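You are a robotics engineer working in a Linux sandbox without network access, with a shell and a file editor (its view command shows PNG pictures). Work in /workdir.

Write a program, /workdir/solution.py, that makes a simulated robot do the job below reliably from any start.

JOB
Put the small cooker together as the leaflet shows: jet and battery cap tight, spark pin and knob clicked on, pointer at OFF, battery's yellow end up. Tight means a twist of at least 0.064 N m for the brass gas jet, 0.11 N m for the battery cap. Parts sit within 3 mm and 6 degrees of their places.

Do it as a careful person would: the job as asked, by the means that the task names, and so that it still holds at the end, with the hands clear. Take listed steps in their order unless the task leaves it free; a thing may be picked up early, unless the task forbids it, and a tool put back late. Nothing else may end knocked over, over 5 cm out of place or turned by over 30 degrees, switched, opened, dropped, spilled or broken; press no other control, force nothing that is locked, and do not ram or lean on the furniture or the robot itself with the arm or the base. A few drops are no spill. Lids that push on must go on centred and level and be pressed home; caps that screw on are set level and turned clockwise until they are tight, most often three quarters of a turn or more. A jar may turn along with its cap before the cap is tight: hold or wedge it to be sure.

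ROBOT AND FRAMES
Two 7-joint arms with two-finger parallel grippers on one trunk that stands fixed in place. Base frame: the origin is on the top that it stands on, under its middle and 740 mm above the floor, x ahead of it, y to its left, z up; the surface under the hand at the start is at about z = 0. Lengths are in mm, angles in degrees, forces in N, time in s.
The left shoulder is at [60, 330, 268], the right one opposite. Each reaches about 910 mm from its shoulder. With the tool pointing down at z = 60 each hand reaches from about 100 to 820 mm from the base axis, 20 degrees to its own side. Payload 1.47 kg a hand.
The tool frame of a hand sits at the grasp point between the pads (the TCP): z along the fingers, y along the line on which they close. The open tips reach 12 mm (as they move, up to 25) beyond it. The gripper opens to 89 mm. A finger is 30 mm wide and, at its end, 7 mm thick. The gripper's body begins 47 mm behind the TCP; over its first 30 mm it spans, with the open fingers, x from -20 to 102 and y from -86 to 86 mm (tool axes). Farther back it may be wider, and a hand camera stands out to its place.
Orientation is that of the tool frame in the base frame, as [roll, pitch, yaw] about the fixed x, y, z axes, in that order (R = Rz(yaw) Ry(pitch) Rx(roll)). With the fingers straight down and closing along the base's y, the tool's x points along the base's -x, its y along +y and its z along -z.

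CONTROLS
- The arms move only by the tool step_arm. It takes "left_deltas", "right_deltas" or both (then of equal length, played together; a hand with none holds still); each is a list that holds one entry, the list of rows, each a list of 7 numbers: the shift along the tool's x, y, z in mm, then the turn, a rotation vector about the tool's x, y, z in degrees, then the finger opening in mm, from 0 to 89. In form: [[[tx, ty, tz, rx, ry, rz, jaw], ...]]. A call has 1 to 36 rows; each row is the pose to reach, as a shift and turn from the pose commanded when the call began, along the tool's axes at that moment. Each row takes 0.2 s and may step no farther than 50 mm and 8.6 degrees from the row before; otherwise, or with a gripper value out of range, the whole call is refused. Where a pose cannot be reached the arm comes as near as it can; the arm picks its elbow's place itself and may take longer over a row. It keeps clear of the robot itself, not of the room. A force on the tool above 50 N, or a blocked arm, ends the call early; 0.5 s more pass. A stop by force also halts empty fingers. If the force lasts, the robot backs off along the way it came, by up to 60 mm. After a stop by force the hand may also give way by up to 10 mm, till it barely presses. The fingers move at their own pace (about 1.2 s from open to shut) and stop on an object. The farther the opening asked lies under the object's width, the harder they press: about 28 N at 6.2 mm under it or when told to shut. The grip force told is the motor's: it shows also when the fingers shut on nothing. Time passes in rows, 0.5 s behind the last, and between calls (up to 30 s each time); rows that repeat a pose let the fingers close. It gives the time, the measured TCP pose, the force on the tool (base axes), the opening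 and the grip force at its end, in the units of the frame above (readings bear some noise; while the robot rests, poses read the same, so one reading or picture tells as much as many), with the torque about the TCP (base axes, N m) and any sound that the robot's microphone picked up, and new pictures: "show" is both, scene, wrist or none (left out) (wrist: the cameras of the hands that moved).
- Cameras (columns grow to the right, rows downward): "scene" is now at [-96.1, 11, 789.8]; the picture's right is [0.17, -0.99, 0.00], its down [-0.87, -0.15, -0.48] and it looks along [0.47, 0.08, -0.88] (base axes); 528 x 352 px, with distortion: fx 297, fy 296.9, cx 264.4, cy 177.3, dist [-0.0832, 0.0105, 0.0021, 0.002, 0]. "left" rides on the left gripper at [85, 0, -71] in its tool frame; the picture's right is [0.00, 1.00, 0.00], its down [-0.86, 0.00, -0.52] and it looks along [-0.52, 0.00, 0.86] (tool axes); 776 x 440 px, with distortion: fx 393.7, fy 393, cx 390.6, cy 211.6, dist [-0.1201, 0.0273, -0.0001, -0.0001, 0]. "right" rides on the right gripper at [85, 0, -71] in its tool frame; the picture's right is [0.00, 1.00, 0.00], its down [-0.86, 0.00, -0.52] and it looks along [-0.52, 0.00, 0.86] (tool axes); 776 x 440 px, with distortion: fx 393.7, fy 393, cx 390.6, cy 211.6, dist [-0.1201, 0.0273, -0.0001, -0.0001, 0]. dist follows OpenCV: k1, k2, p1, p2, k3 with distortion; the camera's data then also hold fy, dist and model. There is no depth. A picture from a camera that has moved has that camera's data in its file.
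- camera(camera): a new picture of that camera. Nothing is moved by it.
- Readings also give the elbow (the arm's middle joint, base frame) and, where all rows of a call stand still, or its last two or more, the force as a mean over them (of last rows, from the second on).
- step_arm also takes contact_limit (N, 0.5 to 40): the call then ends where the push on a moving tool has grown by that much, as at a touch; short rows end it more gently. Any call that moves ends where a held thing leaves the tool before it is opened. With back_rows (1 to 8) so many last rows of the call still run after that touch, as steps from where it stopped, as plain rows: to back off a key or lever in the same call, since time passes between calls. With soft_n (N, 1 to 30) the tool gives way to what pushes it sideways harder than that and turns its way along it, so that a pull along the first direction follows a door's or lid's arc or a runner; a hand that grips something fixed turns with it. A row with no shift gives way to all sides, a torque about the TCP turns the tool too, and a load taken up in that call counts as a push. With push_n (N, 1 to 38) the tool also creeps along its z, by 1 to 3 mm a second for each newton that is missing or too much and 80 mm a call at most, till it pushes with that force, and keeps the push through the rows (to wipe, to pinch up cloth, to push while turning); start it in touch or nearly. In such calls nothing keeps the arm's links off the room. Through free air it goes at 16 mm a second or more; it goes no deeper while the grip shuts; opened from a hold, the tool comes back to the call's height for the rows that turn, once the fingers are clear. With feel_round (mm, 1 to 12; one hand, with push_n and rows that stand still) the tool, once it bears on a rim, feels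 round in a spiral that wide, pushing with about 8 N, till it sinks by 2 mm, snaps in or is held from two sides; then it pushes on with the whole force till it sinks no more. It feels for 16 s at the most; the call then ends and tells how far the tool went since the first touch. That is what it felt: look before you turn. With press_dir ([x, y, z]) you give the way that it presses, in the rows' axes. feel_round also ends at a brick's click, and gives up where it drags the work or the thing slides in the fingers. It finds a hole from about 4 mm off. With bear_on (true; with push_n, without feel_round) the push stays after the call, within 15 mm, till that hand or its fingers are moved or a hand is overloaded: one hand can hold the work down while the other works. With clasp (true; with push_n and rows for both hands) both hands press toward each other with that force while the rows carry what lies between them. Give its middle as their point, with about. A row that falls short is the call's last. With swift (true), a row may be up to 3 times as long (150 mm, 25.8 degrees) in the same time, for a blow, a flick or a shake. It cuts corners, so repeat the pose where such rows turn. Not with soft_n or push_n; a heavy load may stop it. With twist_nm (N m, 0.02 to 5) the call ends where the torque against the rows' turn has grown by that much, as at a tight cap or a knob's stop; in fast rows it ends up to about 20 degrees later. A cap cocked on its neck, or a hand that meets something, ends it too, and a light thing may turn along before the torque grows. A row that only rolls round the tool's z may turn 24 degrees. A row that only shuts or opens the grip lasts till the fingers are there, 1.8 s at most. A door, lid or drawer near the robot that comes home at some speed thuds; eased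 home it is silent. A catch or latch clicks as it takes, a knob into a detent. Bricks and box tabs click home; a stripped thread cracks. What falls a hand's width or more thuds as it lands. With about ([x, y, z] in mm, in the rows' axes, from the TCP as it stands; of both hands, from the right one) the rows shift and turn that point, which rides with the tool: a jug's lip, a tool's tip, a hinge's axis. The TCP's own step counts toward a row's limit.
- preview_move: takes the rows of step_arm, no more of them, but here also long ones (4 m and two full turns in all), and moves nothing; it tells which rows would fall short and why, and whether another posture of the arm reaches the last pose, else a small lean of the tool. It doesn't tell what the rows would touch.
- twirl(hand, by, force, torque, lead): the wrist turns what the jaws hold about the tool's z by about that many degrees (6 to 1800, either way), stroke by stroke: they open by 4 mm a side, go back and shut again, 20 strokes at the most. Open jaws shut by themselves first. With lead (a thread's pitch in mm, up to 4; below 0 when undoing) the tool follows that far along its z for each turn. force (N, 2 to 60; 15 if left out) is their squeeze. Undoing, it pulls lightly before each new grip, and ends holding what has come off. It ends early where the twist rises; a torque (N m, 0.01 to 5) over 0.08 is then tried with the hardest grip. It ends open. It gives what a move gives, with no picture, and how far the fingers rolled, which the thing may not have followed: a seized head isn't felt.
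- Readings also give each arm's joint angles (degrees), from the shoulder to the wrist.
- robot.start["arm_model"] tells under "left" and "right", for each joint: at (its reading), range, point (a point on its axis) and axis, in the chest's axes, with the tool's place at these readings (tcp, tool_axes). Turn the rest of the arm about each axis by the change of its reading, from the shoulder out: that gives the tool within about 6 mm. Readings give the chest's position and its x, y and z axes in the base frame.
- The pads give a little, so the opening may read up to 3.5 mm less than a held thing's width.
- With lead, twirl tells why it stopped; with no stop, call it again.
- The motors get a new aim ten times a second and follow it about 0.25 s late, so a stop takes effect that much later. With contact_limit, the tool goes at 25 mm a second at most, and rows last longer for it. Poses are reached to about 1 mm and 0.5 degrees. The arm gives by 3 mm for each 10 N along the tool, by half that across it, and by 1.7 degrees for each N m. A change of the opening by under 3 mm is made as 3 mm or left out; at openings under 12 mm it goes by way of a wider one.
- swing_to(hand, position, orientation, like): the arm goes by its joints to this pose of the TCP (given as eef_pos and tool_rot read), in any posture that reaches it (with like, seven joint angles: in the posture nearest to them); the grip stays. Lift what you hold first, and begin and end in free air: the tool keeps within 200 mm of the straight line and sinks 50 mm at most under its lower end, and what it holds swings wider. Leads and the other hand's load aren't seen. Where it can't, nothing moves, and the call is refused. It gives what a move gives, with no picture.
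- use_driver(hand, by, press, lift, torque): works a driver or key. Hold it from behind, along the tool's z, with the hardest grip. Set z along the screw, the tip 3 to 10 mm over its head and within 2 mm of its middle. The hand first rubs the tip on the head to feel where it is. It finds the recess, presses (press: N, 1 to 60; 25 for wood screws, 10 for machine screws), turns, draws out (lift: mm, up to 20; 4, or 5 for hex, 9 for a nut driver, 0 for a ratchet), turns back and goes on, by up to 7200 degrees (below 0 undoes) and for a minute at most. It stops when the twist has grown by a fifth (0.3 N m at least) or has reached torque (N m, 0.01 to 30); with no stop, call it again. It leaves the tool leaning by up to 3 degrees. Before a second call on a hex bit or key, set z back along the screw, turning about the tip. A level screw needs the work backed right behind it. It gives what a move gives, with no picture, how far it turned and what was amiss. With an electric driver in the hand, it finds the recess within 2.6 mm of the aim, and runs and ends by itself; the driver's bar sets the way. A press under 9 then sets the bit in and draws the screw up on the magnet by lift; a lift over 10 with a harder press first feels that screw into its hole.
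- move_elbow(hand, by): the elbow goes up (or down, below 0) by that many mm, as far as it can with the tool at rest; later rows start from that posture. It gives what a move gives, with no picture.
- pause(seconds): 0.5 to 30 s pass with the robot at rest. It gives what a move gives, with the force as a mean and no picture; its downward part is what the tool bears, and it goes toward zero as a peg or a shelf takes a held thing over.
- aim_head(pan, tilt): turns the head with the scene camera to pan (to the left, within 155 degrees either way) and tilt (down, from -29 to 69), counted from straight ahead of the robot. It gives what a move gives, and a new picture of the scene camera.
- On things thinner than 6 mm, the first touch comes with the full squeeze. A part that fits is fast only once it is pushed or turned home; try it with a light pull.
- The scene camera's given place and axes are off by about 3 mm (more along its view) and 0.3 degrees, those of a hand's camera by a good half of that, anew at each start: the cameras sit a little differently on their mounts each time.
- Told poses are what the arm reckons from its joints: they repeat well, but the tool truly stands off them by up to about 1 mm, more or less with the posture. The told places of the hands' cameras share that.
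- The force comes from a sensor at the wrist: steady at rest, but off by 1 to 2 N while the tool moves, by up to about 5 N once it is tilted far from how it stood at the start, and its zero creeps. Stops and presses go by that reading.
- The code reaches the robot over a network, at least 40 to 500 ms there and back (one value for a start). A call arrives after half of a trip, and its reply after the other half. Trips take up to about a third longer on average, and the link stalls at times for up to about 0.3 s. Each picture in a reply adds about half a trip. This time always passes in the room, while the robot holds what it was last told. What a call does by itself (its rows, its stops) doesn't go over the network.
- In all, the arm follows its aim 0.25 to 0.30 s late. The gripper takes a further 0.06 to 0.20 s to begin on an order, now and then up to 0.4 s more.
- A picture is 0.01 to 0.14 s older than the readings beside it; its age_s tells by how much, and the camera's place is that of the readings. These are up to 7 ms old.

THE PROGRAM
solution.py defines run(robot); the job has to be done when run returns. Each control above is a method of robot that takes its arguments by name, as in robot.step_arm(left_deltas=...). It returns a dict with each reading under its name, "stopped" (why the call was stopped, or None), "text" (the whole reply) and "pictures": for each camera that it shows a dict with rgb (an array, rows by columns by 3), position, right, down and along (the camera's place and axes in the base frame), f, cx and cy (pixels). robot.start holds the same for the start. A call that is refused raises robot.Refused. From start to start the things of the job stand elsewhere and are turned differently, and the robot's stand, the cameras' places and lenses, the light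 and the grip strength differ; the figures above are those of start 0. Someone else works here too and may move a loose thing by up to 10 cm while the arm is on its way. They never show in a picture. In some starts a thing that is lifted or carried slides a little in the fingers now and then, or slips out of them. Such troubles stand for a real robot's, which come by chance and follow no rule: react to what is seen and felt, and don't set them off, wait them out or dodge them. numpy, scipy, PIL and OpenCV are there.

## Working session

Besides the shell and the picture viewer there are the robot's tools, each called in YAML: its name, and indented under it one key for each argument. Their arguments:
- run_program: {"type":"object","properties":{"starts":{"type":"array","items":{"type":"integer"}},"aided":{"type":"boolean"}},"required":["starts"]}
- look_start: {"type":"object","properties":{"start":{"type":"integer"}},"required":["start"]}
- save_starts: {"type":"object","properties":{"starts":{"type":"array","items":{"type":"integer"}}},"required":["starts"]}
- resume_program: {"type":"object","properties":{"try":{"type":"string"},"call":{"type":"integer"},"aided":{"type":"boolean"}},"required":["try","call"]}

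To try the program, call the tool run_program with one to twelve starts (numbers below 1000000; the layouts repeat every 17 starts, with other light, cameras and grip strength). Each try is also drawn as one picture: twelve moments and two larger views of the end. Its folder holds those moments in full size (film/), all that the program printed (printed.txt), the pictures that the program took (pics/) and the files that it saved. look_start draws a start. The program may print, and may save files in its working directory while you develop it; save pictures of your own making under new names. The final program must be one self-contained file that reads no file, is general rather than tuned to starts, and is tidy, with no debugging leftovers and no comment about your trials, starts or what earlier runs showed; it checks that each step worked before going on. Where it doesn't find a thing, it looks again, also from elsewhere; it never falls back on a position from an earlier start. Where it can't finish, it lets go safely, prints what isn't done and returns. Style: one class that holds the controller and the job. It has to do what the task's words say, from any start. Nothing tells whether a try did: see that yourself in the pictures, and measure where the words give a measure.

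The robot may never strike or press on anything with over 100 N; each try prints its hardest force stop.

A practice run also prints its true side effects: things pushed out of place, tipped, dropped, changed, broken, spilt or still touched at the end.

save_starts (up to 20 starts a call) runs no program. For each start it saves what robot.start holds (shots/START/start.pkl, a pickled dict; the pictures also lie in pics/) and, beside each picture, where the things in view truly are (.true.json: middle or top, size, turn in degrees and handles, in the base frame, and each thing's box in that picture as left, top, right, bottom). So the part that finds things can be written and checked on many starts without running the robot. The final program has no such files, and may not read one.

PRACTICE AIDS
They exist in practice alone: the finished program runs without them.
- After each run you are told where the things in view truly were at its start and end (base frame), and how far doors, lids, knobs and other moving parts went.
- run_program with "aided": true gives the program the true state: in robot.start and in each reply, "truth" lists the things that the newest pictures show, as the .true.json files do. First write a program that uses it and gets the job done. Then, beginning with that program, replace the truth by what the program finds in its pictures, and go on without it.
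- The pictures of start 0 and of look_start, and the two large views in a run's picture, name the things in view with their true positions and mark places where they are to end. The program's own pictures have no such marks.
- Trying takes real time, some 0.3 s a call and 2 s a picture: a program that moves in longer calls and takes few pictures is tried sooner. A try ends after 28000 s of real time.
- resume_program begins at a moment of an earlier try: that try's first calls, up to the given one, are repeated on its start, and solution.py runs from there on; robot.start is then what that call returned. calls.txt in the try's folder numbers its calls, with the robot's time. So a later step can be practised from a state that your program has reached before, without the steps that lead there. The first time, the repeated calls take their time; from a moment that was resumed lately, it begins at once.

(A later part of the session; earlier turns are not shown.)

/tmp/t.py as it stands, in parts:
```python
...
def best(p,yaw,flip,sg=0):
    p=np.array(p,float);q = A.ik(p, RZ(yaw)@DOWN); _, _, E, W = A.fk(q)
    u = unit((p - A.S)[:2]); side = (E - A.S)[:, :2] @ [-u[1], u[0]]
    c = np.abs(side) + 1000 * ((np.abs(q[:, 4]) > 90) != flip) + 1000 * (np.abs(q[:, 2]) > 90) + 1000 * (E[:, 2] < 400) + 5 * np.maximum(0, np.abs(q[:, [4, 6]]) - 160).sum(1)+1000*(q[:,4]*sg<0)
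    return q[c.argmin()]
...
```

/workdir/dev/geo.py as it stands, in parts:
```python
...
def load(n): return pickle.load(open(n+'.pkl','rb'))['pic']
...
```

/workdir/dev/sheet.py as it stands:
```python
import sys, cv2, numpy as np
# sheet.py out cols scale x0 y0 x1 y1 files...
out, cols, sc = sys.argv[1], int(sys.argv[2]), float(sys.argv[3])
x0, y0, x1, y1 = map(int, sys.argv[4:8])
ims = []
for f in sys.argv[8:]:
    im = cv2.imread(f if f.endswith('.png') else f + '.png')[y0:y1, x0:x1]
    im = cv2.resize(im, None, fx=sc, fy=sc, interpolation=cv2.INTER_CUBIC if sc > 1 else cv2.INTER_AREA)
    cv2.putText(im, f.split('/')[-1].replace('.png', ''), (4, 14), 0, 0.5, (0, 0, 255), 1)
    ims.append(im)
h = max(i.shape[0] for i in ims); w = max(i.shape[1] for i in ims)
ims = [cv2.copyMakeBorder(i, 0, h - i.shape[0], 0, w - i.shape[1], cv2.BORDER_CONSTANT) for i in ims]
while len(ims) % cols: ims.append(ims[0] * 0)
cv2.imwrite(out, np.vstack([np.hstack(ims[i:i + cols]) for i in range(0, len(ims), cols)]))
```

```bash
cd /workdir; cat > dev/p_kin.py <<'E'
# ---------------------------------------------------------------- geometry

def turn(axis, degrees):
    """Rotation matrices about axis 0, 1 or 2, for one angle or an array of them."""
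    a = np.radians(np.asarray(degrees, float))
    i, j = (axis + 1) % 3, (axis + 2) % 3
    m = np.zeros(a.shape + (3, 3))
    m[..., axis, axis] = 1
    m[..., i, i] = m[..., j, j] = np.cos(a)
    m[..., j, i], m[..., i, j] = np.sin(a), -np.sin(a)
    return m


def upright(yaw):
    """Tool pointing down, its camera looking towards the compass direction yaw."""
    return turn(2, yaw) @ np.diag([-1.0, 1.0, -1.0])


def norm(v):
    return np.linalg.norm(v, axis=-1)


def unit(v):
    return v / norm(v)[..., None]


def wrap(degrees, period=360):
    return (degrees + period / 2) % period - period / 2


def bearing(v):
    return np.degrees(np.arctan2(v[..., 1], v[..., 0]))


def heading(degrees):
    return turn(2, degrees)[..., 0]


def at_height(p, z):
    return np.array([p[0], p[1], z], float)


def tip_reach(width):
    """How far the finger tips stand beyond the TCP at an opening."""
    return np.sqrt(55.0 ** 2 - (width / 2 - 9) ** 2) - 30


# ---------------------------------------------------------------- arm kinematics

def arm_model(start, hand):
    """Link vectors of an arm with all joints at zero, where its axes run z, y, z, y, z, y, z."""
    m = start['arm_model'][hand]
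    origin, chest = np.array(start['chest position']), np.array(start['chest axes']).T
    R, t, points, axes = chest, origin, [], []
    for point, axis, angle in zip(np.array(m['point']), unit(np.array(m['axis'])), m['at']):
        points.append(R @ point + t)
        axes.append(R @ axis)
        back = Rotation.from_rotvec(-axis * angle, degrees=True).as_matrix()
        t, R = t + R @ (point - back @ point), R @ back
    flat = np.array([1, 0, 1])
    return SimpleNamespace(
        sign=np.sign(np.sum(axes, axis=1)), limits=np.array(m['range']), shoulder=points[0],
        upper=(points[3] - points[0]) * flat, fore=(points[4] - points[3]) * flat,
        hand=(R @ m['tcp'] + t - points[4]) * flat, tool=R @ np.array(m['tool_axes']).T)


def forward(arm, q):
    """TCP, tool axes, elbow and wrist for one posture or an array of them."""
    q = np.moveaxis(q * arm.sign, -1, 0)
    R3 = turn(2, q[0]) @ turn(1, q[1]) @ turn(2, q[2])
    R4 = R3 @ turn(1, q[3])
    R6 = R4 @ turn(2, q[4]) @ turn(1, q[5])
    elbow = arm.shoulder + R3 @ arm.upper
    wrist = elbow + R4 @ arm.fore
    return wrist + R6 @ arm.hand, R6 @ turn(2, q[6]) @ arm.tool, elbow, wrist


def postures(arm, p, R):
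    """The postures within the joint limits that reach a pose, sampled over the last joint."""
    q7 = np.arange(-171.0, 172, 3)
    R6 = R @ arm.tool.T @ turn(2, -q7)
    span = p - R6 @ arm.hand - arm.shoulder
    u, a, b = unit(span), norm(arm.upper), norm(arm.fore)
    found = []
    with np.errstate(invalid='ignore', divide='ignore'):
        q4 = np.degrees(np.arccos((norm(span) ** 2 - a * a - b * b) / (2 * a * b)))
        q4 += bearing(arm.upper[::-2]) - bearing(arm.fore[::-2])
        lean = bearing((arm.upper + turn(1, q4) @ arm.fore)[:, ::-2])
        along = np.sum(u * R6[:, :, 1], axis=1)
        across = R6[:, :, 1] - along[:, None] * u
        c = (-along / np.tan(np.radians(q4 - lean)) / norm(across))[:, None]
        for elbow_side in (1, -1):
            v = c * unit(across) + elbow_side * np.sqrt(1 - c * c) * np.cross(u, unit(across))
            R3 = np.stack([v, np.cross(u, v), u], -1) @ turn(1, -lean)
            M = (R3 @ turn(1, q4)).transpose(0, 2, 1) @ R6
            q5, q6 = np.arctan2(-M[:, 0, 1], M[:, 1, 1]), np.arctan2(-M[:, 2, 0], M[:, 2, 2])
            for s in (1, -1):
                q1, q3 = np.arctan2(s * R3[:, 1, 2], s * R3[:, 0, 2]), np.arctan2(s * R3[:, 2, 1], -s * R3[:, 2, 0])
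                q = np.degrees([q1, s * np.arccos(R3[:, 2, 2]), q3, np.radians(q4), q5, q6, np.radians(q7)])
                found.append(q.T * arm.sign)
        q = np.vstack(found)
        return q[np.all((q > arm.limits[:, 0] + 3) & (q < arm.limits[:, 1] - 3), axis=1)]

E
cat > dev/p_motion.py <<'E'
    # ------------------------------------------------------------ readings and plain moves

    def call(self, control, **arguments):
        """Runs a control and keeps its readings."""
        reply = getattr(self.robot, control)(**arguments)
        self.state = reply
        return reply

    def pose(self, hand):
        R = Rotation.from_euler('xyz', self.state[hand + '_tool_rot'], degrees=True).as_matrix()
        return np.array(self.state[hand + '_eef_pos'], float), R

    def joints(self, hand):
        return np.array(self.state[hand + '_joint angles'], float)

    def rows_to(self, hand, p, R, step, spin):
        """Rows from the commanded pose to another."""
        p0, R0 = self.aim[hand]
        way = np.r_[R0.T @ (p - p0), Rotation.from_matrix(R0.T @ R).as_rotvec(degrees=True)]
        n = int(np.clip(np.ceil(max(norm(way[:3]) / step, norm(way[3:]) / spin)), 1, 33))
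        return [[*map(float, way * k / n), self.jaw[hand]] for k in range(1, n + 1)]

    def move(self, hand, p=None, R=None, jaw=None, step=30.0, spin=8.0, rest=0, **options):
        """A straight move of the tool; tells whether it ran to its end."""
        p = self.aim[hand][0] if p is None else np.array(p, float)
        R = self.aim[hand][1] if R is None else R
        if jaw is not None:
            self.jaw[hand] = float(np.clip(jaw, 0, OPEN))
        rows = self.rows_to(hand, p, R, step, spin)
        self.call('step_arm', **{hand + '_deltas': [rows + rows[-1:] * rest]}, **options)
        whole = not self.state['stopped'] and 'push_n' not in options and norm(self.pose(hand)[0] - p) < 12
        self.aim[hand] = (p, R) if whole else self.pose(hand)
        return whole

    def lift(self, hand, by, **options):
        return self.move(hand, self.aim[hand][0] + [0, 0, by], **options)

    def settle(self, hand, p, R=None, **options):
        """Moves to a pose and takes out what the arm misses it by."""
        whole = self.move(hand, p, R, rest=1, **options)
        for _ in range(2):
            miss = p - self.pose(hand)[0]
            if not whole or norm(miss[:2]) < 0.3 and abs(miss[2]) < 0.6:
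                break
            whole = self.move(hand, self.aim[hand][0] + miss, rest=1)
        return whole

    # ------------------------------------------------------------ postures and travel

    def clearance(self, hand, q):
        """How far postures keep from the side wall and from both arms' columns, in mm."""
        p, R, elbow, wrist = forward(self.arms[hand], q)
        hull = p[..., None, :] + np.einsum('...ij,kj->...ki', R, HAND_HULL[:, :3])
        gaps = [elbow[..., 1] - 105 - self.wall, wrist[..., 1] - 70 - self.wall,
                np.min(hull[..., 1] - HAND_HULL[:, 3], axis=-1) - self.wall]
        for arm in self.arms.values():
            gaps.append(np.min(norm((hull - arm.shoulder)[..., :2]) - HAND_HULL[:, 3], axis=-1) - COLUMN_RADIUS)
        return np.min(gaps, axis=0)

    def strain(self, hand, q):
        """Cost of postures: an upright elbow, an unflipped wrist and room at the joints are best."""
        arm = self.arms[hand]
        p, _, elbow, _ = forward(arm, q)
        out, lean = unit((p - arm.shoulder)[..., :2]), elbow - arm.shoulder
        sideways = np.abs(lean[..., 0] * out[..., 1] - lean[..., 1] * out[..., 0])
        room = np.minimum(q - arm.limits[:, 0], arm.limits[:, 1] - q)
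        gap = self.clearance(hand, q)
        return (sideways + 90 * (np.abs(q[..., 4]) > 90) + 5 * np.maximum(0, 450 - elbow[..., 2])
                + np.maximum(0, JOINT_ROOM - room) @ JOINT_WEIGHT + 2 * np.maximum(0, np.abs(q[..., 2]) - 80)
                + 3 * np.maximum(0, 30 - gap) + UNFIT * (gap < 0))

    def stance(self, hand, poses):
        """Cost and first posture of the best way through poses that lie close together."""
        total, first = 0, None
        for p, R in reversed(poses):
            q = postures(self.arms[hand], p, R)
            if not len(q):
                return np.inf, None
            cost = self.strain(hand, q)
            if first is not None:
                change = np.abs(q[:, None] - first[None])
                cost = cost + np.min(total + np.maximum(0, change - [45, 45, 45, 45, 15, 45, 12]).sum(-1) * 10, axis=1)
            total, first = cost, q
        return total.min() / len(poses), first[total.argmin()]

    def stations(self, hand):
        """Postures in free air ahead of an arm, through which it changes over its wrist."""
        arm, found = self.arms[hand], []
        for radius, height, flip in ((300, 220, 0), (210, 190, 1), (210, 190, -1)):
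            p = at_height(arm.shoulder + radius * heading(10 * arm.sign[0]), height)
            q = postures(arm, p, upright(90))
            q = q[np.round(q[:, 4] / 180) == flip]
            found.append(q[self.strain(hand, q).argmin()])
        return found

    def leg_cost(self, hand, a, b):
        """Length of a straight way in joint space; infinite where it is not clear."""
        q = np.linspace(a, b, 15)
        p, R, _, _ = forward(self.arms[hand], q)
        low = (p[:, None] + np.einsum('nij,kj->nki', R, HAND_HULL[:, :3]))[..., 2] - HAND_HULL[:, 3]
        low = np.minimum(low.min(axis=1), p[:, 2] - 25)
        gap = self.clearance(hand, q)
        flips = np.round(a[4] / 180) != np.round(b[4] / 180)
        if gap.min() < min(gap[0], gap[-1], 10) - 3 or low.min() < min(low[0], low[-1], 150) - 12:
            return np.inf
        if flips and (p[:, 0].max() > 520 or np.ptp(p[:, 1]) > 220):
            return np.inf
        return np.abs(b - a).max() + 40

    def hop(self, hand, a, b):
        """Swings along a straight way in joint space, in pieces that stay close to their chords."""
        arm = self.arms[hand]
        p, R, _, _ = forward(arm, np.linspace(a, b, 9))
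        if norm(p - np.linspace(p[0], p[-1], 9)).max() > 120:
            middle = a + 0.6 * (b - a) if a[5] < b[5] else b + 0.6 * (a - b)
            return self.hop(hand, a, middle) and self.hop(hand, middle, b)
        try:
            angles = Rotation.from_matrix(R[-1]).as_euler('xyz', degrees=True)
            self.call('swing_to', hand=hand, position=p[-1].tolist(), orientation=angles.tolist(), like=b.tolist())
        except self.robot.Refused:
            return False
        self.aim[hand] = self.pose(hand) if self.state['stopped'] else (p[-1], R[-1])
        return not self.state['stopped']

    def travel(self, hand, goal):
        """Takes an arm to a posture, directly or by way of its stations."""
        for attempt in range(3):
            here, routes = self.joints(hand), []
            for count in range(3):
                for via in permutations(self.stations(hand), count):
                    route = [here, *(q.copy() for q in via), goal]
                    for k in range(1, count + 1):
                        route[k][6] = np.interp(k, [0, count + 1], [here[6], goal[6]])
                    cost = sum(self.leg_cost(hand, a, b) for a, b in zip(route, route[1:]))
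                    routes.append((cost + 500 * (count < attempt), route))
            cost, route = min(routes, key=lambda r: r[0])
            if np.isinf(cost):
                return False
            if all(self.hop(hand, a, b) for a, b in zip(route, route[1:])):
                return True
            if self.state['stopped']:
                return False
        return False

E
cat > dev/p_head.py <<'E'
from itertools import permutations
from types import SimpleNamespace

import cv2
import numpy as np
from scipy import ndimage
from scipy.optimize import least_squares
from scipy.spatial.transform import Rotation

HANDS = ('left', 'right')
OPEN = 89.0
UNFIT = 5000
COLUMN_RADIUS = 62
# Balls (x, y, z, radius) in the tool frame that hold the gripper and its camera.
HAND_HULL = np.array([[0, 0, -70, 54], [0, 50, -60, 40], [0, -50, -60, 40], [85, 0, -71, 24]], float)
JOINT_ROOM = np.array([45, 20, 30, 12, 12, 15, 20])
JOINT_WEIGHT = np.array([4, 4, 4, 15, 6, 6, 4])

E
cat > dev/exp.py <<'E'
import pickle
np.set_printoptions(precision=1, suppress=True, linewidth=170)
BORING = ('t', 'chest position', 'chest axes', 'head pan, tilt', 'pictures', 'text', 'truth')
class X:
    def __init__(self, robot):
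        self.robot, self.state = robot, robot.start
        st = pickle.load(open('/workdir/shots/0/start.pkl', 'rb')) if 'arm_model' not in robot.start else robot.start
        self.arms = {h: arm_model(st, h) for h in HANDS}
        self.aim = {h: self.pose(h) for h in HANDS}
        self.jaw = {h: min(89.0, float(self.state[h + '_width'])) for h in HANDS}
        self.wall = -580
    def snap(s, h, name):
        o = s.robot.camera(camera=h); pic = o['pictures'][h]
        pickle.dump(dict(pic=pic, pose=s.pose(h) if h != 'scene' else None, truth=o.get('truth')), open(name + '.pkl', 'wb'))
        cv2.imwrite(name + '.png', pic['rgb'][:, :, ::-1]); s.truth = {t['name']: t for t in o.get('truth') or []}
    def tell(s, n):
        t = s.truth.get(n); print('   TRUE', n, t and {k: v for k, v in t.items() if k not in ('name', 'size')})
    def rep(s, h, tag):
        o = s.state
        extra = {k: v for k, v in o.items() if k not in BORING and v is not None and not any(k.endswith(e) for e in ('eef_pos', 'tool_rot', '_force', 'ft_torque', '_width', 'joint angles', '_elbow', 'mean force')) and 'joints allow' not in k}
        print(tag, 't', o['t'], 'p', o[h + '_eef_pos'], 'yaw %.1f' % wrap(o[h + '_tool_rot'][2] + 180), 'F', o[h + '_force'], 'T', o[h + '_ft_torque'], 'w', o[h + '_width'], o[h + '_grip_force'], extra or '')
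    def swing(s, h, p, yaws, low=None):
        p = np.array(p, float)
        c = [(*s.stance(h, [(p, upright(y))] + ([(at_height(p, low), upright(y))] if low else [])), y) for y in np.atleast_1d(yaws)]
        cost, q, y = min(c, key=lambda r: r[0])
        ok = s.travel(h, q)
        if not ok or np.abs(s.joints(h) - q).max() > 15: print('SWING', ok, cost, y, q, s.joints(h))
        assert ok
    def pick(s, h, xy, ztip, w, yaws, extra=20, squeeze=8, name='pick'):
        z = ztip + tip_reach(w)
        s.swing(h, [*xy, 150], yaws, z); s.move(h, [*xy, z + 50], jaw=min(89, w + extra)); s.settle(h, np.array([*xy, z]), step=15)
        s.move(h, jaw=max(0, w - squeeze), rest=1); s.rep(h, name + ' grip'); s.lift(h, 20, step=8); s.move(h, [*xy, 160], rest=2); s.rep(h, name + ' up')
    def do(s, h, fn, tag, **kw):
        s.call(fn, **kw); s.aim[h] = s.pose(h); s.rep(h, tag)
    def push(s, h, n, tag, rows=5, **kw):
        s.move(h, rest=rows - 1, push_n=n, **kw); s.rep(h, tag)
    def touch(s, h, d, tag='touch', lim=3):
        s.lift(h, -d, step=1.5, contact_limit=lim); s.rep(h, tag)
E
cat > dev/mk <<'E'
#!/bin/bash
cd /workdir; cat dev/p_head.py dev/p_kin.py dev/exp.py dev/p_motion.py dev/e1.py > solution.py
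E
cat > dev/e1.py <<'E'
ANY = np.arange(0, 360, 30)
def run(robot):
    b = X(robot); h = 'right'
    b.swing('left', [330, 480, 280], ANY)
    W = np.array([277.9, 138.3]); P = np.array([315.0, 140.2])
    b.pick(h, [263, -341], 5.5, 15, 78 + 30 + np.arange(0, 360, 60), name='jet'); b.snap(h, 'jet_held')
    b.swing(h, [*W, 160], [180]); b.settle(h, np.array([*W, 66 + 1.5 + 25 + 6])); b.snap(h, 'jet_over'); b.rep(h, 'over'); b.tell('brass gas jet')
    b.touch(h, 20); b.snap(h, 'jet_touch'); b.tell('brass gas jet')
    b.push(h, 8, 'feel', feel_round=4); b.snap(h, 'jet_felt'); b.tell('brass gas jet')
    for i in range(4):
        b.do(h, 'twirl', 'twirl', hand=h, by=360, lead=1.0, torque=0.08, force=20); print(b.joints(h))
        b.jaw[h] = b.state[h + '_width']
        b.snap(h, 'jet_tw%d' % i); b.tell('brass gas jet')
        if b.state['stopped']: break
    b.move(h, jaw=30); b.lift(h, 60); b.snap(h, 'jet_done')
    b.lift(h, 30)
    b.pick(h, [331, -356], 4 + 26, 12, [80, -100, 0], name='pin'); b.snap(h, 'pin_held')
    b.swing(h, [*P, 170], [183, 3]); b.settle(h, np.array([*P, 63 + 26 + 25 + 5])); b.snap(h, 'pin_over'); b.tell('spark pin')
    b.touch(h, 20); b.snap(h, 'pin_touch')
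    b.push(h, 20, 'feel', feel_round=4); b.snap(h, 'pin_felt'); b.tell('spark pin')
    b.move(h, jaw=30); b.lift(h, 50); b.snap(h, 'pin_done'); b.tell('spark pin')
E
dev/mk
cat > dev/last <<'E'
#!/bin/bash
ls -d /workdir/runs/*/ | tail -${1:-1} | head -1
E
chmod +x dev/last
```

```text
(no output)
```

run_program:
  starts: [0]
  aided: true

```text
start 0: the program crashed; ended at 3 s after 1 calls; force stops 0; side effects: none; picture: runs/008_start0/film.png
truly, at the start (base frame, mm): small cooker body middle [281.0, 82.0, 45.0], turned -87.0 degrees; burner cup middle [225.0, 508.0, 25.0], turned -27.0 degrees; drip ring middle [380.0, -249.0, 10.0], turned -102.0 degrees; brass flame ring middle [222.0, 401.0, 14.0], turned 79.0 degrees; burner crown middle [238.0, 327.0, 13.0], turned -92.0 degrees; round pot stand middle [387.0, 403.0, 29.0], turned -92.0 degrees; knob collar middle [223.0, -148.0, 9.0], turned -176.0 degrees; ignition battery middle [400.0, -371.0, 29.0], turned -102.0 degrees; brass gas jet middle [263.0, -341.0, 14.0], turned 78.0 degrees; spark pin middle [331.0, -356.0, 26.0], turned 78.0 degrees; flame knob middle [235.0, -259.0, 18.0], turned -52.0 degrees; battery cap middle [200.0, -328.0, 17.0], turned 78.0 degrees; fittings tray middle [320.0, -267.0, 9.0], turned -102.0 degrees; leaflet middle [622.0, 71.0, 133.0], turned -87.0 degrees
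truly, at the end (base frame, mm): small cooker body middle [281.0, 82.0, 45.0], turned -87.0 degrees; burner cup middle [225.0, 508.0, 25.0], turned -27.0 degrees; drip ring middle [380.0, -249.0, 10.0], turned -102.0 degrees; burner crown middle [238.0, 327.0, 13.0], turned -92.0 degrees; round pot stand middle [387.0, 403.0, 29.0], turned -92.0 degrees; knob collar middle [223.0, -148.0, 9.0], turned -176.0 degrees; ignition battery middle [400.0, -371.0, 29.0], turned -102.0 degrees; brass gas jet middle [263.0, -341.0, 14.0], turned 78.0 degrees; spark pin middle [331.0, -356.0, 26.0], turned 78.0 degrees; flame knob middle [235.0, -259.0, 18.0], turned -52.0 degrees; battery cap middle [200.0, -328.0, 17.0], turned 78.0 degrees; burner tray middle [341.0, 405.0, 7.0], turned -92.0 degrees; fittings tray middle [320.0, -267.0, 9.0], turned -102.0 degrees; leaflet middle [622.0, 71.0, 133.0], turned -87.0 degrees
SWING False 190.7489344736448 288 [ 57.9 -26.7 -46.1 148.7 156.1 -53.  102. ] [  59.5  -11.5  -30.2  118.6   -6.    71.4 -148.2]
Traceback (most recent call last):
  File "solution.py", line 309, in run
    b.pick(h, [263, -341], 5.5, 15, 78 + 30 + np.arange(0, 360, 60), name='jet'); b.snap(h, 'jet_held')
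    ~~~~~~^^^^^^^^^^^^^^^^^^^^^^^^^^^^^^^^^^^^^^^^^^^^^^^^^^^^^^^^^^^^^^^^^^^^^^
  File "solution.py", line 152, in pick
    s.swing(h, [*xy, 150], yaws, z); s.move(h, [*xy, z + 50], jaw=min(89, w + extra)); s.settle(h, np.array([*xy, z]), step=15)
    ~~~~~~~^^^^^^^^^^^^^^^^^^^^^^^^
  File "solution.py", line 149, in swing
    assert ok
           ^^
AssertionError
```

```bash
cd $(/workdir/dev/last); cut -c1-520 printed.txt; python3 /workdir/dev/sheet.py /tmp/a.png 6 1.5 290 180 490 440 $(ls -tr jet*.png pin*.png)
```

```text
SWING False 190.7489344736448 288 [ 57.9 -26.7 -46.1 148.7 156.1 -53.  102. ] [  59.5  -11.5  -30.2  118.6   -6.    71.4 -148.2]
Traceback (most recent call last):
  File "solution.py", line 309, in run
    b.pick(h, [263, -341], 5.5, 15, 78 + 30 + np.arange(0, 360, 60), name='jet'); b.snap(h, 'jet_held')
    ~~~~~~^^^^^^^^^^^^^^^^^^^^^^^^^^^^^^^^^^^^^^^^^^^^^^^^^^^^^^^^^^^^^^^^^^^^^^
  File "solution.py", line 152, in pick
    s.swing(h, [*xy, 150], yaws, z); s.move(h, [*xy, z + 50], jaw=min(89, w + extra)); s.settle(h, np.array([*xy, z]), step=15)
    ~~~~~~~^^^^^^^^^^^^^^^^^^^^^^^^
  File "solution.py", line 149, in swing
    assert ok
           ^^
AssertionErrorls: cannot access 'jet*.png': No such file or directory
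ls: cannot access 'pin*.png': No such file or directory
Traceback (most recent call last):
  File "/workdir/dev/sheet.py", line 11, in <module>
    h = max(i.shape[0] for i in ims); w = max(i.shape[1] for i in ims)
ValueError: max() iterable argument is empty
```

View /tmp/a.png

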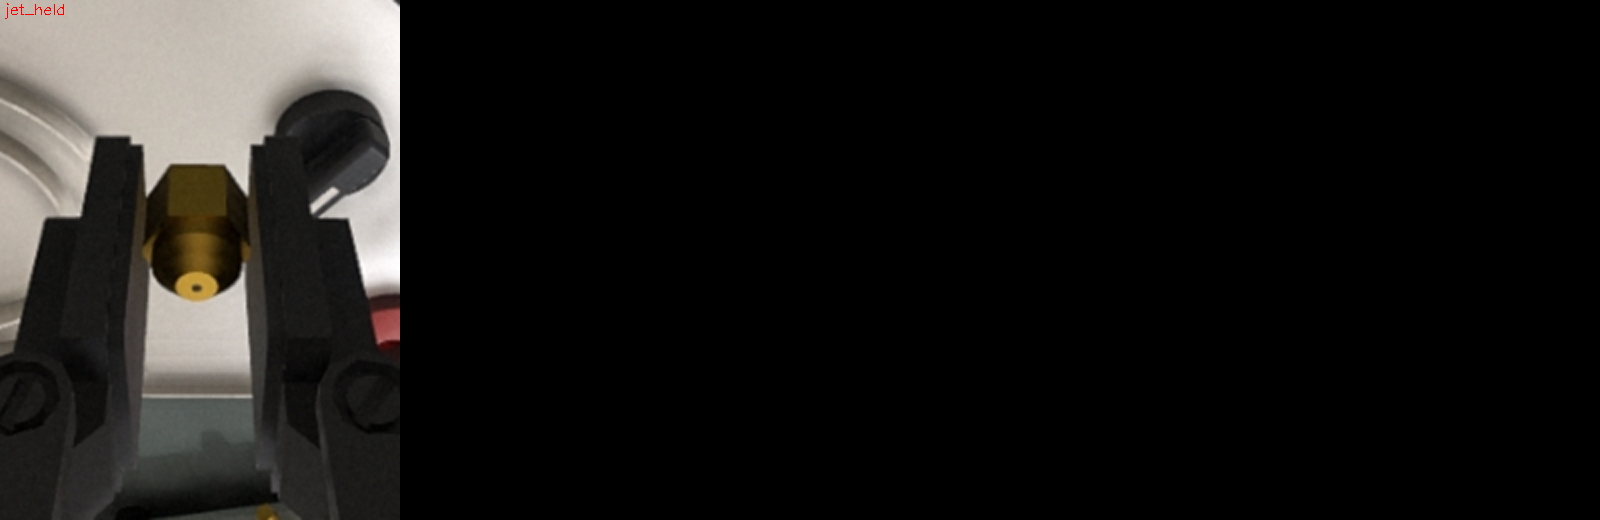

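```bash
cd /workdir; cat > /tmp/t.py <<'E'
import sys; sys.path.insert(0,'/workdir')
from solution import *
class Rb: start=pickle.load(open('/workdir/shots/0/start.pkl','rb'))
b=X(Rb); h='right'; np.set_printoptions(precision=0)
S=b.stations(h); print(np.array(S))
def show(a,c):
    q=np.linspace(a,c,9); p,R,E,W=forward(b.arms[h],q)
    low = ((p[:, None] + np.einsum('nij,kj->nki', R, HAND_HULL[:, :3]))[..., 2] - HAND_HULL[:, 3]).min(1)
    print(b.leg_cost(h,a,c)); print(np.c_[p,low,b.clearance(h,q)].T)
for k in (1,2):
    for q7 in (-100,0,100):
        a,c=S[0].copy(),S[k].copy(); a[6]=c[6]=q7; show(a,c)
E
python3 /tmp/t.py
```

```text
[[   8.  -34.    2.  149.    1.   65.   99.]
 [  57.  -24.  -35.  143.  164.  -58.  -57.]
 [ -36.  -24.   34.  143. -165.  -58. -102.]]
inf
[[ 355.  412.  467.  512.  533.  517.  461.  371.  267.]
 [-278. -205. -180. -202. -253. -305. -334. -329. -294.]
 [ 220.  258.  309.  344.  341.  302.  244.  199.  190.]
 [ 236.  259.  293.  320.  319.  285.  237.  205.  206.]
 [ 130.  115.  101.   89.   80.   72.   66.   62.   61.]]
inf
[[ 355.  412.  467.  512.  533.  517.  461.  371.  267.]
 [-278. -205. -180. -202. -253. -305. -334. -329. -294.]
 [ 220.  258.  309.  344.  341.  302.  244.  199.  190.]
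 [ 236.  254.  280.  294.  284.  254.  218.  198.  206.]
 [ 130.  115.  101.   89.   80.   72.   66.   62.   50.]]
inf
[[ 355.  412.  467.  512.  533.  517.  461.  371.  267.]
 [-278. -205. -180. -202. -253. -305. -334. -329. -294.]
 [ 220.  258.  309.  344.  341.  302.  244.  199.  190.]
 [ 236.  265.  278.  285.  276.  252.  226.  199.  206.]
 [ 130.  115.  101.   89.   80.   72.   66.   62.   60.]]
inf
[[ 355.  432.  494.  529.  532.  499.  435.  352.  267.]
 [-278. -329. -334. -297. -241. -197. -187. -223. -294.]
 [ 220.  256.  307.  341.  338.  299.  243.  198.  190.]
 [ 236.  264.  276.  283.  274.  251.  225.  198.  206.]
 [ 130.  145.  159.  172.  184.  194.  202.  149.   59.]]
inf
[[ 355.  432.  494.  529.  532.  499.  435.  352.  267.]
 [-278. -329. -334. -297. -241. -197. -187. -223. -294.]
 [ 220.  256.  307.  341.  338.  299.  243.  198.  190.]
 [ 236.  253.  278.  291.  282.  252.  217.  197.  206.]
 [ 130.  145.  159.  172.  184.  194.  202.  147.   49.]]
inf
[[ 355.  432.  494.  529.  532.  499.  435.  352.  267.]
 [-278. -329. -334. -297. -241. -197. -187. -223. -294.]
 [ 220.  256.  307.  341.  338.  299.  243.  198.  190.]
 [ 236.  258.  291.  318.  317.  283.  236.  204.  206.]
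 [ 130.  145.  159.  172.  184.  194.  202.  161.   68.]]
```

```bash
cd /workdir; sed -i 's/p\[:, 0\].max() > 520/p[:, 0].max() > 560/' dev/p_motion.py; dev/mk
```

```text
(no output)
```

run_program:
  starts: [0]
  aided: true

```text
start 0: the program crashed; ended at 23 s after 17 calls; force stops 0; side effects: gs jet is still touched; picture: runs/009_start0/film.png
truly, at the start (base frame, mm): small cooker body middle [281.0, 82.0, 45.0], turned -87.0 degrees; burner cup middle [225.0, 508.0, 25.0], turned -27.0 degrees; drip ring middle [380.0, -249.0, 10.0], turned -102.0 degrees; brass flame ring middle [222.0, 401.0, 14.0], turned 79.0 degrees; burner crown middle [238.0, 327.0, 13.0], turned -92.0 degrees; round pot stand middle [387.0, 403.0, 29.0], turned -92.0 degrees; knob collar middle [223.0, -148.0, 9.0], turned -176.0 degrees; ignition battery middle [400.0, -371.0, 29.0], turned -102.0 degrees; brass gas jet middle [263.0, -341.0, 14.0], turned 78.0 degrees; spark pin middle [331.0, -356.0, 26.0], turned 78.0 degrees; flame knob middle [235.0, -259.0, 18.0], turned -52.0 degrees; battery cap middle [200.0, -328.0, 17.0], turned 78.0 degrees; fittings tray middle [320.0, -267.0, 9.0], turned -102.0 degrees; leaflet middle [622.0, 71.0, 133.0], turned -87.0 degrees
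truly, at the end (base frame, mm): small cooker body middle [281.0, 82.0, 45.0], turned -87.0 degrees; burner cup middle [225.0, 508.0, 25.0], turned -27.0 degrees; drip ring middle [380.0, -249.0, 10.0], turned -102.0 degrees; burner crown middle [238.0, 327.0, 13.0], turned -92.0 degrees; round pot stand middle [387.0, 403.0, 29.0], turned -92.0 degrees; knob collar middle [223.0, -148.0, 9.0], turned -176.0 degrees; ignition battery middle [400.0, -371.0, 29.0], turned -102.0 degrees; brass gas jet middle [526.0, -308.0, 286.0], turned 126.0 degrees; spark pin middle [331.0, -356.0, 26.0], turned 78.0 degrees; flame knob middle [235.0, -259.0, 18.0], turned -52.0 degrees; battery cap middle [200.0, -328.0, 17.0], turned 78.0 degrees; burner tray middle [341.0, 405.0, 7.0], turned -92.0 degrees; fittings tray middle [320.0, -267.0, 9.0], turned -102.0 degrees; leaflet middle [622.0, 71.0, 133.0], turned -87.0 degrees
jet grip t 16.8 p [263.1, -340.6, 30.2] yaw -72.1 F [-0.3, 0.0, 0.2] T [0.01, -0.03, 0.0] w 14.8 20.6 
jet up t 19.8 p [263.3, -341.4, 160.3] yaw -72.1 F [0.0, 0.1, 0.0] T [-0.03, 0.0, 0.0] w 14.8 21.1 
SWING False 4.9345542899444865 180 [ 60.4  12.9   5.  112.5  -1.4  54.6  66. ] [ 39.1 -27.3 -21.9 143.8 109.7 -13.9  85.5]
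Traceback (most recent call last):
  File "solution.py", line 310, in run
    b.swing(h, [*W, 160], [180]); b.settle(h, np.array([*W, 66 + 1.5 + 25 + 6])); b.snap(h, 'jet_over'); b.rep(h, 'over'); b.tell('brass gas jet')
    ~~~~~~~^^^^^^^^^^^^^^^^^^^^^
  File "solution.py", line 149, in swing
    assert ok
           ^^
AssertionError
```

```bash
cd $(/workdir/dev/last); cut -c1-520 printed.txt; rm /tmp/a.png; python3 /workdir/dev/sheet.py /tmp/a.png 6 1.5 290 180 490 440 $(ls -tr jet*.png pin*.png)
```

```text
jet grip t 16.8 p [263.1, -340.6, 30.2] yaw -72.1 F [-0.3, 0.0, 0.2] T [0.01, -0.03, 0.0] w 14.8 20.6 
jet up t 19.8 p [263.3, -341.4, 160.3] yaw -72.1 F [0.0, 0.1, 0.0] T [-0.03, 0.0, 0.0] w 14.8 21.1 
SWING False 4.9345542899444865 180 [ 60.4  12.9   5.  112.5  -1.4  54.6  66. ] [ 39.1 -27.3 -21.9 143.8 109.7 -13.9  85.5]
Traceback (most recent call last):
  File "solution.py", line 310, in run
    b.swing(h, [*W, 160], [180]); b.settle(h, np.array([*W, 66 + 1.5 + 25 + 6])); b.snap(h, 'jet_over'); b.rep(h, 'over'); b.tell('brass gas jet')
    ~~~~~~~^^^^^^^^^^^^^^^^^^^^^
  File "solution.py", line 149, in swing
    assert ok
           ^^
AssertionErrorls: cannot access 'pin*.png': No such file or directory
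```

View /tmp/a.png

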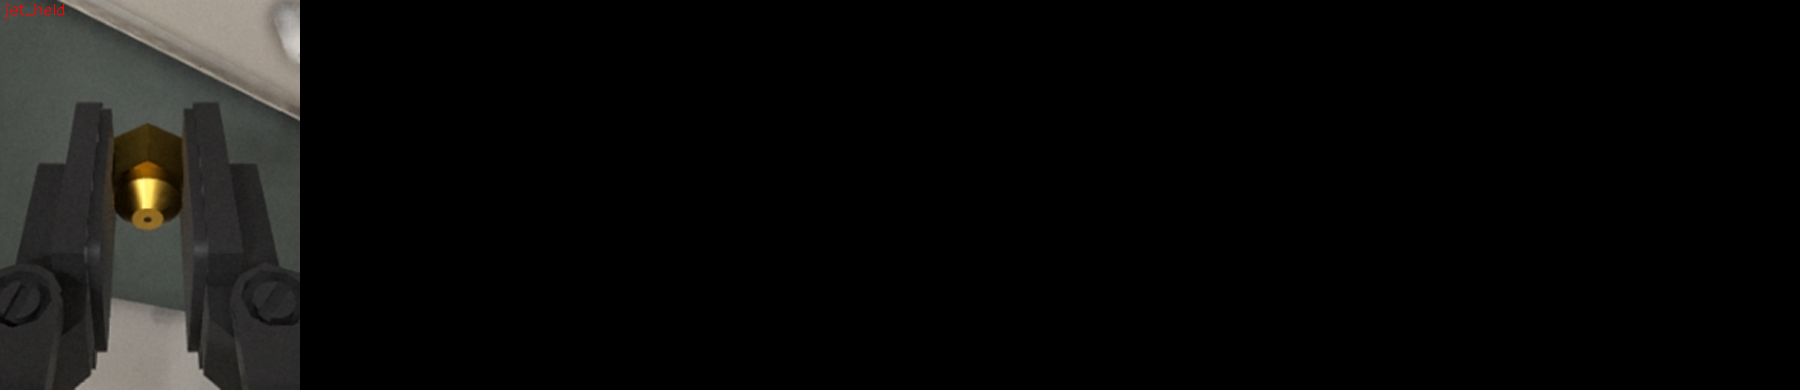

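```bash
cd /workdir; cat $(dev/last)calls.txt | tr '\n' ';'; cat > dev/e1.py <<'E'
ANY = np.arange(0, 360, 30)
def run(robot):
    b = X(robot); h = 'right'
    sw = robot.swing_to
    def logged(**k):
        q0 = b.joints(h); t0 = b.state['t']
        try:
            o = sw(**k); print('  swing', q0, '->', np.array(k['like']), 'got', np.array(o[h + '_joint angles']), o['stopped'], o['t'] - t0); return o
        except robot.Refused as e:
            print('  swing', q0, '->', np.array(k['like']), e, np.array(k['position'])); raise
    robot.swing_to = logged
    W = np.array([277.9, 138.3])
    b.swing(h, [*W, 160], [180])
E
dev/mk
```

```text
1 2.6 s swing_to;2 5.9 s swing_to;3 7.9 s swing_to;4 10.4 s swing_to;5 11.7 s step_arm;6 13.2 s step_arm;7 14.2 s step_arm;8 15.2 s step_arm;9 16.8 s step_arm;10 18.0 s step_arm;11 19.8 s step_arm;12 19.9 s camera;13 21.2 s swing_to;14 23.2 s swing_to;
```

resume_program:
  try: "runs/009_start0"
  call: 12
  aided: true

```text
start 0: the program crashed; ended at 23 s after 5 calls; force stops 0; side effects: gs jet is still touched; picture: runs/010_start0/film.png
truly, at the start (base frame, mm): small cooker body middle [281.0, 82.0, 45.0], turned -87.0 degrees; burner cup middle [225.0, 508.0, 25.0], turned -27.0 degrees; drip ring middle [380.0, -249.0, 10.0], turned -102.0 degrees; brass flame ring middle [222.0, 401.0, 14.0], turned 79.0 degrees; burner crown middle [238.0, 327.0, 13.0], turned -92.0 degrees; round pot stand middle [387.0, 403.0, 29.0], turned -92.0 degrees; knob collar middle [223.0, -148.0, 9.0], turned -176.0 degrees; ignition battery middle [400.0, -371.0, 29.0], turned -102.0 degrees; brass gas jet middle [263.0, -341.0, 14.0], turned 78.0 degrees; spark pin middle [331.0, -356.0, 26.0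], turned 78.0 degrees; flame knob middle [235.0, -259.0, 18.0], turned -52.0 degrees; battery cap middle [200.0, -328.0, 17.0], turned 78.0 degrees; fittings tray middle [320.0, -267.0, 9.0], turned -102.0 degrees; leaflet middle [622.0, 71.0, 133.0], turned -87.0 degrees
truly, at the end (base frame, mm): small cooker body middle [281.0, 82.0, 45.0], turned -87.0 degrees; burner cup middle [225.0, 508.0, 25.0], turned -27.0 degrees; drip ring middle [380.0, -249.0, 10.0], turned -102.0 degrees; burner crown middle [238.0, 327.0, 13.0], turned -92.0 degrees; round pot stand middle [387.0, 403.0, 29.0], turned -92.0 degrees; knob collar middle [223.0, -148.0, 9.0], turned -176.0 degrees; ignition battery middle [400.0, -371.0, 29.0], turned -102.0 degrees; brass gas jet middle [527.0, -308.0, 286.0], turned 126.0 degrees; spark pin middle [331.0, -356.0, 26.0], turned 78.0 degrees; flame knob middle [235.0, -259.0, 18.0], turned -52.0 degrees; battery cap middle [200.0, -328.0, 17.0], turned 78.0 degrees; burner tray middle [341.0, 405.0, 7.0], turned -92.0 degrees; fittings tray middle [320.0, -267.0, 9.0], turned -102.0 degrees; leaflet middle [622.0, 71.0, 133.0], turned -87.0 degrees
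  swing [ 65.7 -32.6 -49.4 148.6 151.  -57.7 109.8] -> [ 31.1 -33.3 -18.7 148.7  61.1  16.   96.7] it found no way there; nothing moved [ 510.3 -225.7  343.6]
  swing [ 65.7 -32.6 -49.4 148.6 151.  -57.7 109.8] -> [ 31.1 -33.3 -18.7 148.7  61.1  16.   96.7] it found no way there; nothing moved [ 510.3 -225.7  343.6]
  swing [ 65.7 -32.6 -49.4 148.6 151.  -57.7 109.8] -> [ 57.1 -24.2 -35.1 142.8 163.9 -58.4  95.2] got [ 54.4 -23.3 -33.2 142.6 165.1 -58.3  93.7] None 1.4000000000000021
  swing [ 54.4 -23.3 -33.2 142.6 165.1 -58.3  93.7] -> [ 39.4 -27.6 -21.9 144.9 105.3 -13.9  89.9] got [ 37.9 -27.  -20.8 144.  109.3 -13.4  86.3] None 1.8999999999999986
  swing [ 37.9 -27.  -20.8 144.  109.3 -13.4  86.3] -> [ 27.6 -29.9 -13.  146.4  66.2  15.7  86.4] it found no way there; nothing moved [ 518.5 -210.9  346.3]
SWING False 4.9345542899444865 180 [ 60.4  12.9   5.  112.5  -1.4  54.6  66. ] [ 37.9 -27.  -20.8 144.  109.3 -13.4  86.3]
Traceback (most recent call last):
  File "solution.py", line 316, in run
    b.swing(h, [*W, 160], [180])
    ~~~~~~~^^^^^^^^^^^^^^^^^^^^^
  File "solution.py", line 149, in swing
    assert ok
           ^^
AssertionError
```

```bash
cd /workdir; cat > dev/e1.py <<'E'
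def run(robot):
    b = X(robot); h = 'right'
    a = b.joints(h); g = b.stations(h)[0]; g[6] = a[6]
    def to(q):
        p, R, _, _ = forward(b.arms[h], q); t0 = b.state['t']
        try:
            b.call('swing_to', hand=h, position=p.tolist(), orientation=Rotation.from_matrix(R).as_euler('xyz', degrees=True).tolist(), like=q.tolist())
            print('ok ', q, p, 'tilt %.0f' % np.degrees(np.arccos(-R[2, 2])), b.joints(h), round(b.state['t'] - t0, 1)); return True
        except robot.Refused as e:
            print('NO ', q, p, 'tilt %.0f' % np.degrees(np.arccos(-R[2, 2])), e)
    for f in (0.1, 0.2, 0.3, 0.4, 0.5, 0.6, 0.7, 0.85, 1): to(a + f * (g - a))
    for f in (0.4, 0, 0.4, 1): to(a + f * (g - a))
E
dev/mk
```

```text
(no output)
```

resume_program:
  try: "runs/009_start0"
  call: 14
  aided: true

```text
start 0: the program ran to its end; ended at 37 s after 13 calls; force stops 0; side effects: gs jet is still touched; picture: runs/011_start0/film.png
truly, at the start (base frame, mm): small cooker body middle [281.0, 82.0, 45.0], turned -87.0 degrees; burner cup middle [225.0, 508.0, 25.0], turned -27.0 degrees; drip ring middle [380.0, -249.0, 10.0], turned -102.0 degrees; brass flame ring middle [222.0, 401.0, 14.0], turned 79.0 degrees; burner crown middle [238.0, 327.0, 13.0], turned -92.0 degrees; round pot stand middle [387.0, 403.0, 29.0], turned -92.0 degrees; knob collar middle [223.0, -148.0, 9.0], turned -176.0 degrees; ignition battery middle [400.0, -371.0, 29.0], turned -102.0 degrees; brass gas jet middle [263.0, -341.0, 14.0], turned 78.0 degrees; spark pin middle [331.0, -356.0, 26.0], turned 78.0 degrees; flame knob middle [235.0, -259.0, 18.0], turned -52.0 degrees; battery cap middle [200.0, -328.0, 17.0], turned 78.0 degrees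; fittings tray middle [320.0, -267.0, 9.0], turned -102.0 degrees; leaflet middle [622.0, 71.0, 133.0], turned -87.0 degrees
truly, at the end (base frame, mm): small cooker body middle [281.0, 82.0, 45.0], turned -87.0 degrees; burner cup middle [225.0, 508.0, 25.0], turned -27.0 degrees; drip ring middle [380.0, -249.0, 10.0], turned -102.0 degrees; brass flame ring middle [222.0, 401.0, 14.0], turned 79.0 degrees; burner crown middle [238.0, 327.0, 13.0], turned -92.0 degrees; round pot stand middle [387.0, 403.0, 29.0], turned -92.0 degrees; knob collar middle [223.0, -148.0, 9.0], turned -176.0 degrees; ignition battery middle [400.0, -371.0, 29.0], turned -102.0 degrees; brass gas jet middle [355.0, -278.0, 203.0], turned -108.0 degrees; spark pin middle [331.0, -356.0, 26.0], turned 78.0 degrees; flame knob middle [235.0, -259.0, 18.0], turned -52.0 degrees; battery cap middle [200.0, -328.0, 17.0], turned 78.0 degrees; fittings tray middle [320.0, -267.0, 9.0], turned -102.0 degrees; burner tray middle [341.0, 405.0, 7.0], turned -92.0 degrees
ok  [ 35.2 -28.  -18.9 144.7  97.6  -5.5  86.6] [ 528.6 -287.9  321.9] tilt 61 [ 33.9 -27.9 -17.9 145.   96.7  -4.9  87.8] 1.0
ok  [ 32.2 -28.7 -16.6 145.2  86.9   2.4  86.6] [ 534.  -260.5  340.6] tilt 63 [ 30.3 -28.5 -15.1 145.2  87.1   3.1  86.8] 1.0
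ok  [ 29.1 -29.3 -14.3 145.6  76.1  10.2  86.6] [ 529.3 -232.   349.5] tilt 63 [ 29.  -29.5 -14.1 145.8  75.7  10.1  87. ] 1.0
ok  [ 26.1 -29.9 -12.  146.1  65.4  18.   86.6] [ 516.1 -206.6  347.4] tilt 59 [ 26.7 -30.  -12.5 146.1  64.9  17.8  86.8] 1.1
ok  [ 23.1 -30.6  -9.7 146.5  54.7  25.9  86.6] [ 496.  -188.1  334.8] tilt 54 [ 23.8 -30.7 -10.2 146.6  54.1  25.5  87.1] 1.0
ok  [ 20.1 -31.2  -7.4 146.9  44.   33.7  86.6] [ 471.1 -179.8  313.7] tilt 46 [ 19.  -31.3  -6.6 146.9  44.7  34.1  86.3] 1.0
ok  [ 17.  -31.9  -5.1 147.4  33.3  41.6  86.6] [ 443.2 -184.4  287.2] tilt 36 [ 15.9 -31.9  -4.1 147.4  33.8  42.   86.1] 1.0
ok  [ 12.5 -32.8  -1.7 148.   17.2  53.3  86.6] [ 399.  -217.2  247.1] tilt 19 [ 10.9 -32.9  -0.1 148.   17.9  53.6  86.1] 1.1
solution.py:311: RuntimeWarning: invalid value encountered in arccos
  print('ok ', q, p, 'tilt %.0f' % np.degrees(np.arccos(-R[2, 2])), b.joints(h), round(b.state['t'] - t0, 1)); return True
ok  [  8.  -33.8   1.8 148.7   1.1  65.1  86.6] [ 355.2 -277.9  220. ] tilt nan [  8.8 -33.9   1.  148.7   0.6  65.2  87.1] 1.2
ok  [ 26.1 -29.9 -12.  146.1  65.4  18.   86.6] [ 516.1 -206.6  347.4] tilt 59 [ 25.4 -29.8 -11.6 145.9  65.6  18.8  86.7] 2.1
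NO  [ 38.2 -27.4 -21.2 144.3 108.3 -13.3  86.6] [ 512.4 -310.6  295.8] tilt 56 it found no way there; nothing moved
ok  [ 26.1 -29.9 -12.  146.1  65.4  18.   86.6] [ 516.1 -206.6  347.4] tilt 59 [ 25.3 -29.8 -11.6 145.9  65.5  18.8  86.7] 0.8
ok  [  8.  -33.8   1.8 148.7   1.1  65.1  86.6] [ 355.2 -277.9  220. ] tilt nan [  8.7 -33.9   1.1 148.7   0.8  65.2  86.8] 2.1
```

```bash
cd /workdir; python3 - <<'E'
s=open('dev/p_motion.py').read()
a=s.index('    def hop('); b=s.index('    def travel(')
s=s[:a]+'''    def hop(self, hand, a, b):
        """Swings along a straight way in joint space, in pieces that keep close to their chords."""
        q = np.linspace(a, b, 21)
        p, R, _, _ = forward(self.arms[hand], q)
        tilt, split = np.degrees(np.arccos(np.clip(-R[:, 2, 2], -1, 1))), 10
        if tilt.max() > max(tilt[0], tilt[-1]) + 15:
            split = tilt.argmax()
        elif norm(p - np.linspace(p[0], p[-1], 21)).max() < 150:
            try:
                angles = Rotation.from_matrix(R[-1]).as_euler('xyz', degrees=True)
                self.call('swing_to', hand=hand, position=p[-1].tolist(), orientation=angles.tolist(), like=b.tolist())
                self.aim[hand] = self.pose(hand) if self.state['stopped'] else (p[-1], R[-1])
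                return not self.state['stopped']
            except self.robot.Refused:
                if np.abs(b - a).max() < 20:
                    return False
        return self.hop(hand, a, q[split]) and self.hop(hand, q[split], b)

'''+s[b:]
open('dev/p_motion.py','w').write(s)
E
cat > dev/e1.py <<'E'
ANY = np.arange(0, 360, 30)
def run(robot):
    b = X(robot); h = 'right'; b.jaw[h] = 7.0
    W = np.array([277.9, 138.3]); P = np.array([315.0, 140.2])
    b.swing(h, [*W, 160], [180]); b.settle(h, np.array([*W, 66 + 1.5 + 25 + 6])); b.snap(h, 'jet_over'); b.rep(h, 'over'); b.tell('brass gas jet')
    b.touch(h, 20); b.snap(h, 'jet_touch'); b.tell('brass gas jet')
    b.push(h, 8, 'feel', feel_round=4); b.snap(h, 'jet_felt'); b.tell('brass gas jet')
    for i in range(4):
        b.do(h, 'twirl', 'twirl', hand=h, by=360, lead=1.0, torque=0.08, force=20); print(b.joints(h))
        b.jaw[h] = b.state[h + '_width']
        b.snap(h, 'jet_tw%d' % i); b.tell('brass gas jet')
        if b.state['stopped']: break
    b.move(h, jaw=30); b.lift(h, 60); b.snap(h, 'jet_done')
    b.lift(h, 30)
    b.pick(h, [331, -356], 4 + 26, 12, [80, -100, 0], name='pin'); b.snap(h, 'pin_held')
    b.swing(h, [*P, 170], [183, 3]); b.settle(h, np.array([*P, 63 + 26 + 25 + 5])); b.snap(h, 'pin_over'); b.tell('spark pin')
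    b.touch(h, 20); b.snap(h, 'pin_touch')
    b.push(h, 20, 'feel', feel_round=4); b.snap(h, 'pin_felt'); b.tell('spark pin')
    b.move(h, jaw=30); b.lift(h, 50); b.snap(h, 'pin_done'); b.tell('spark pin')
E
dev/mk
```

```text
(no output)
```

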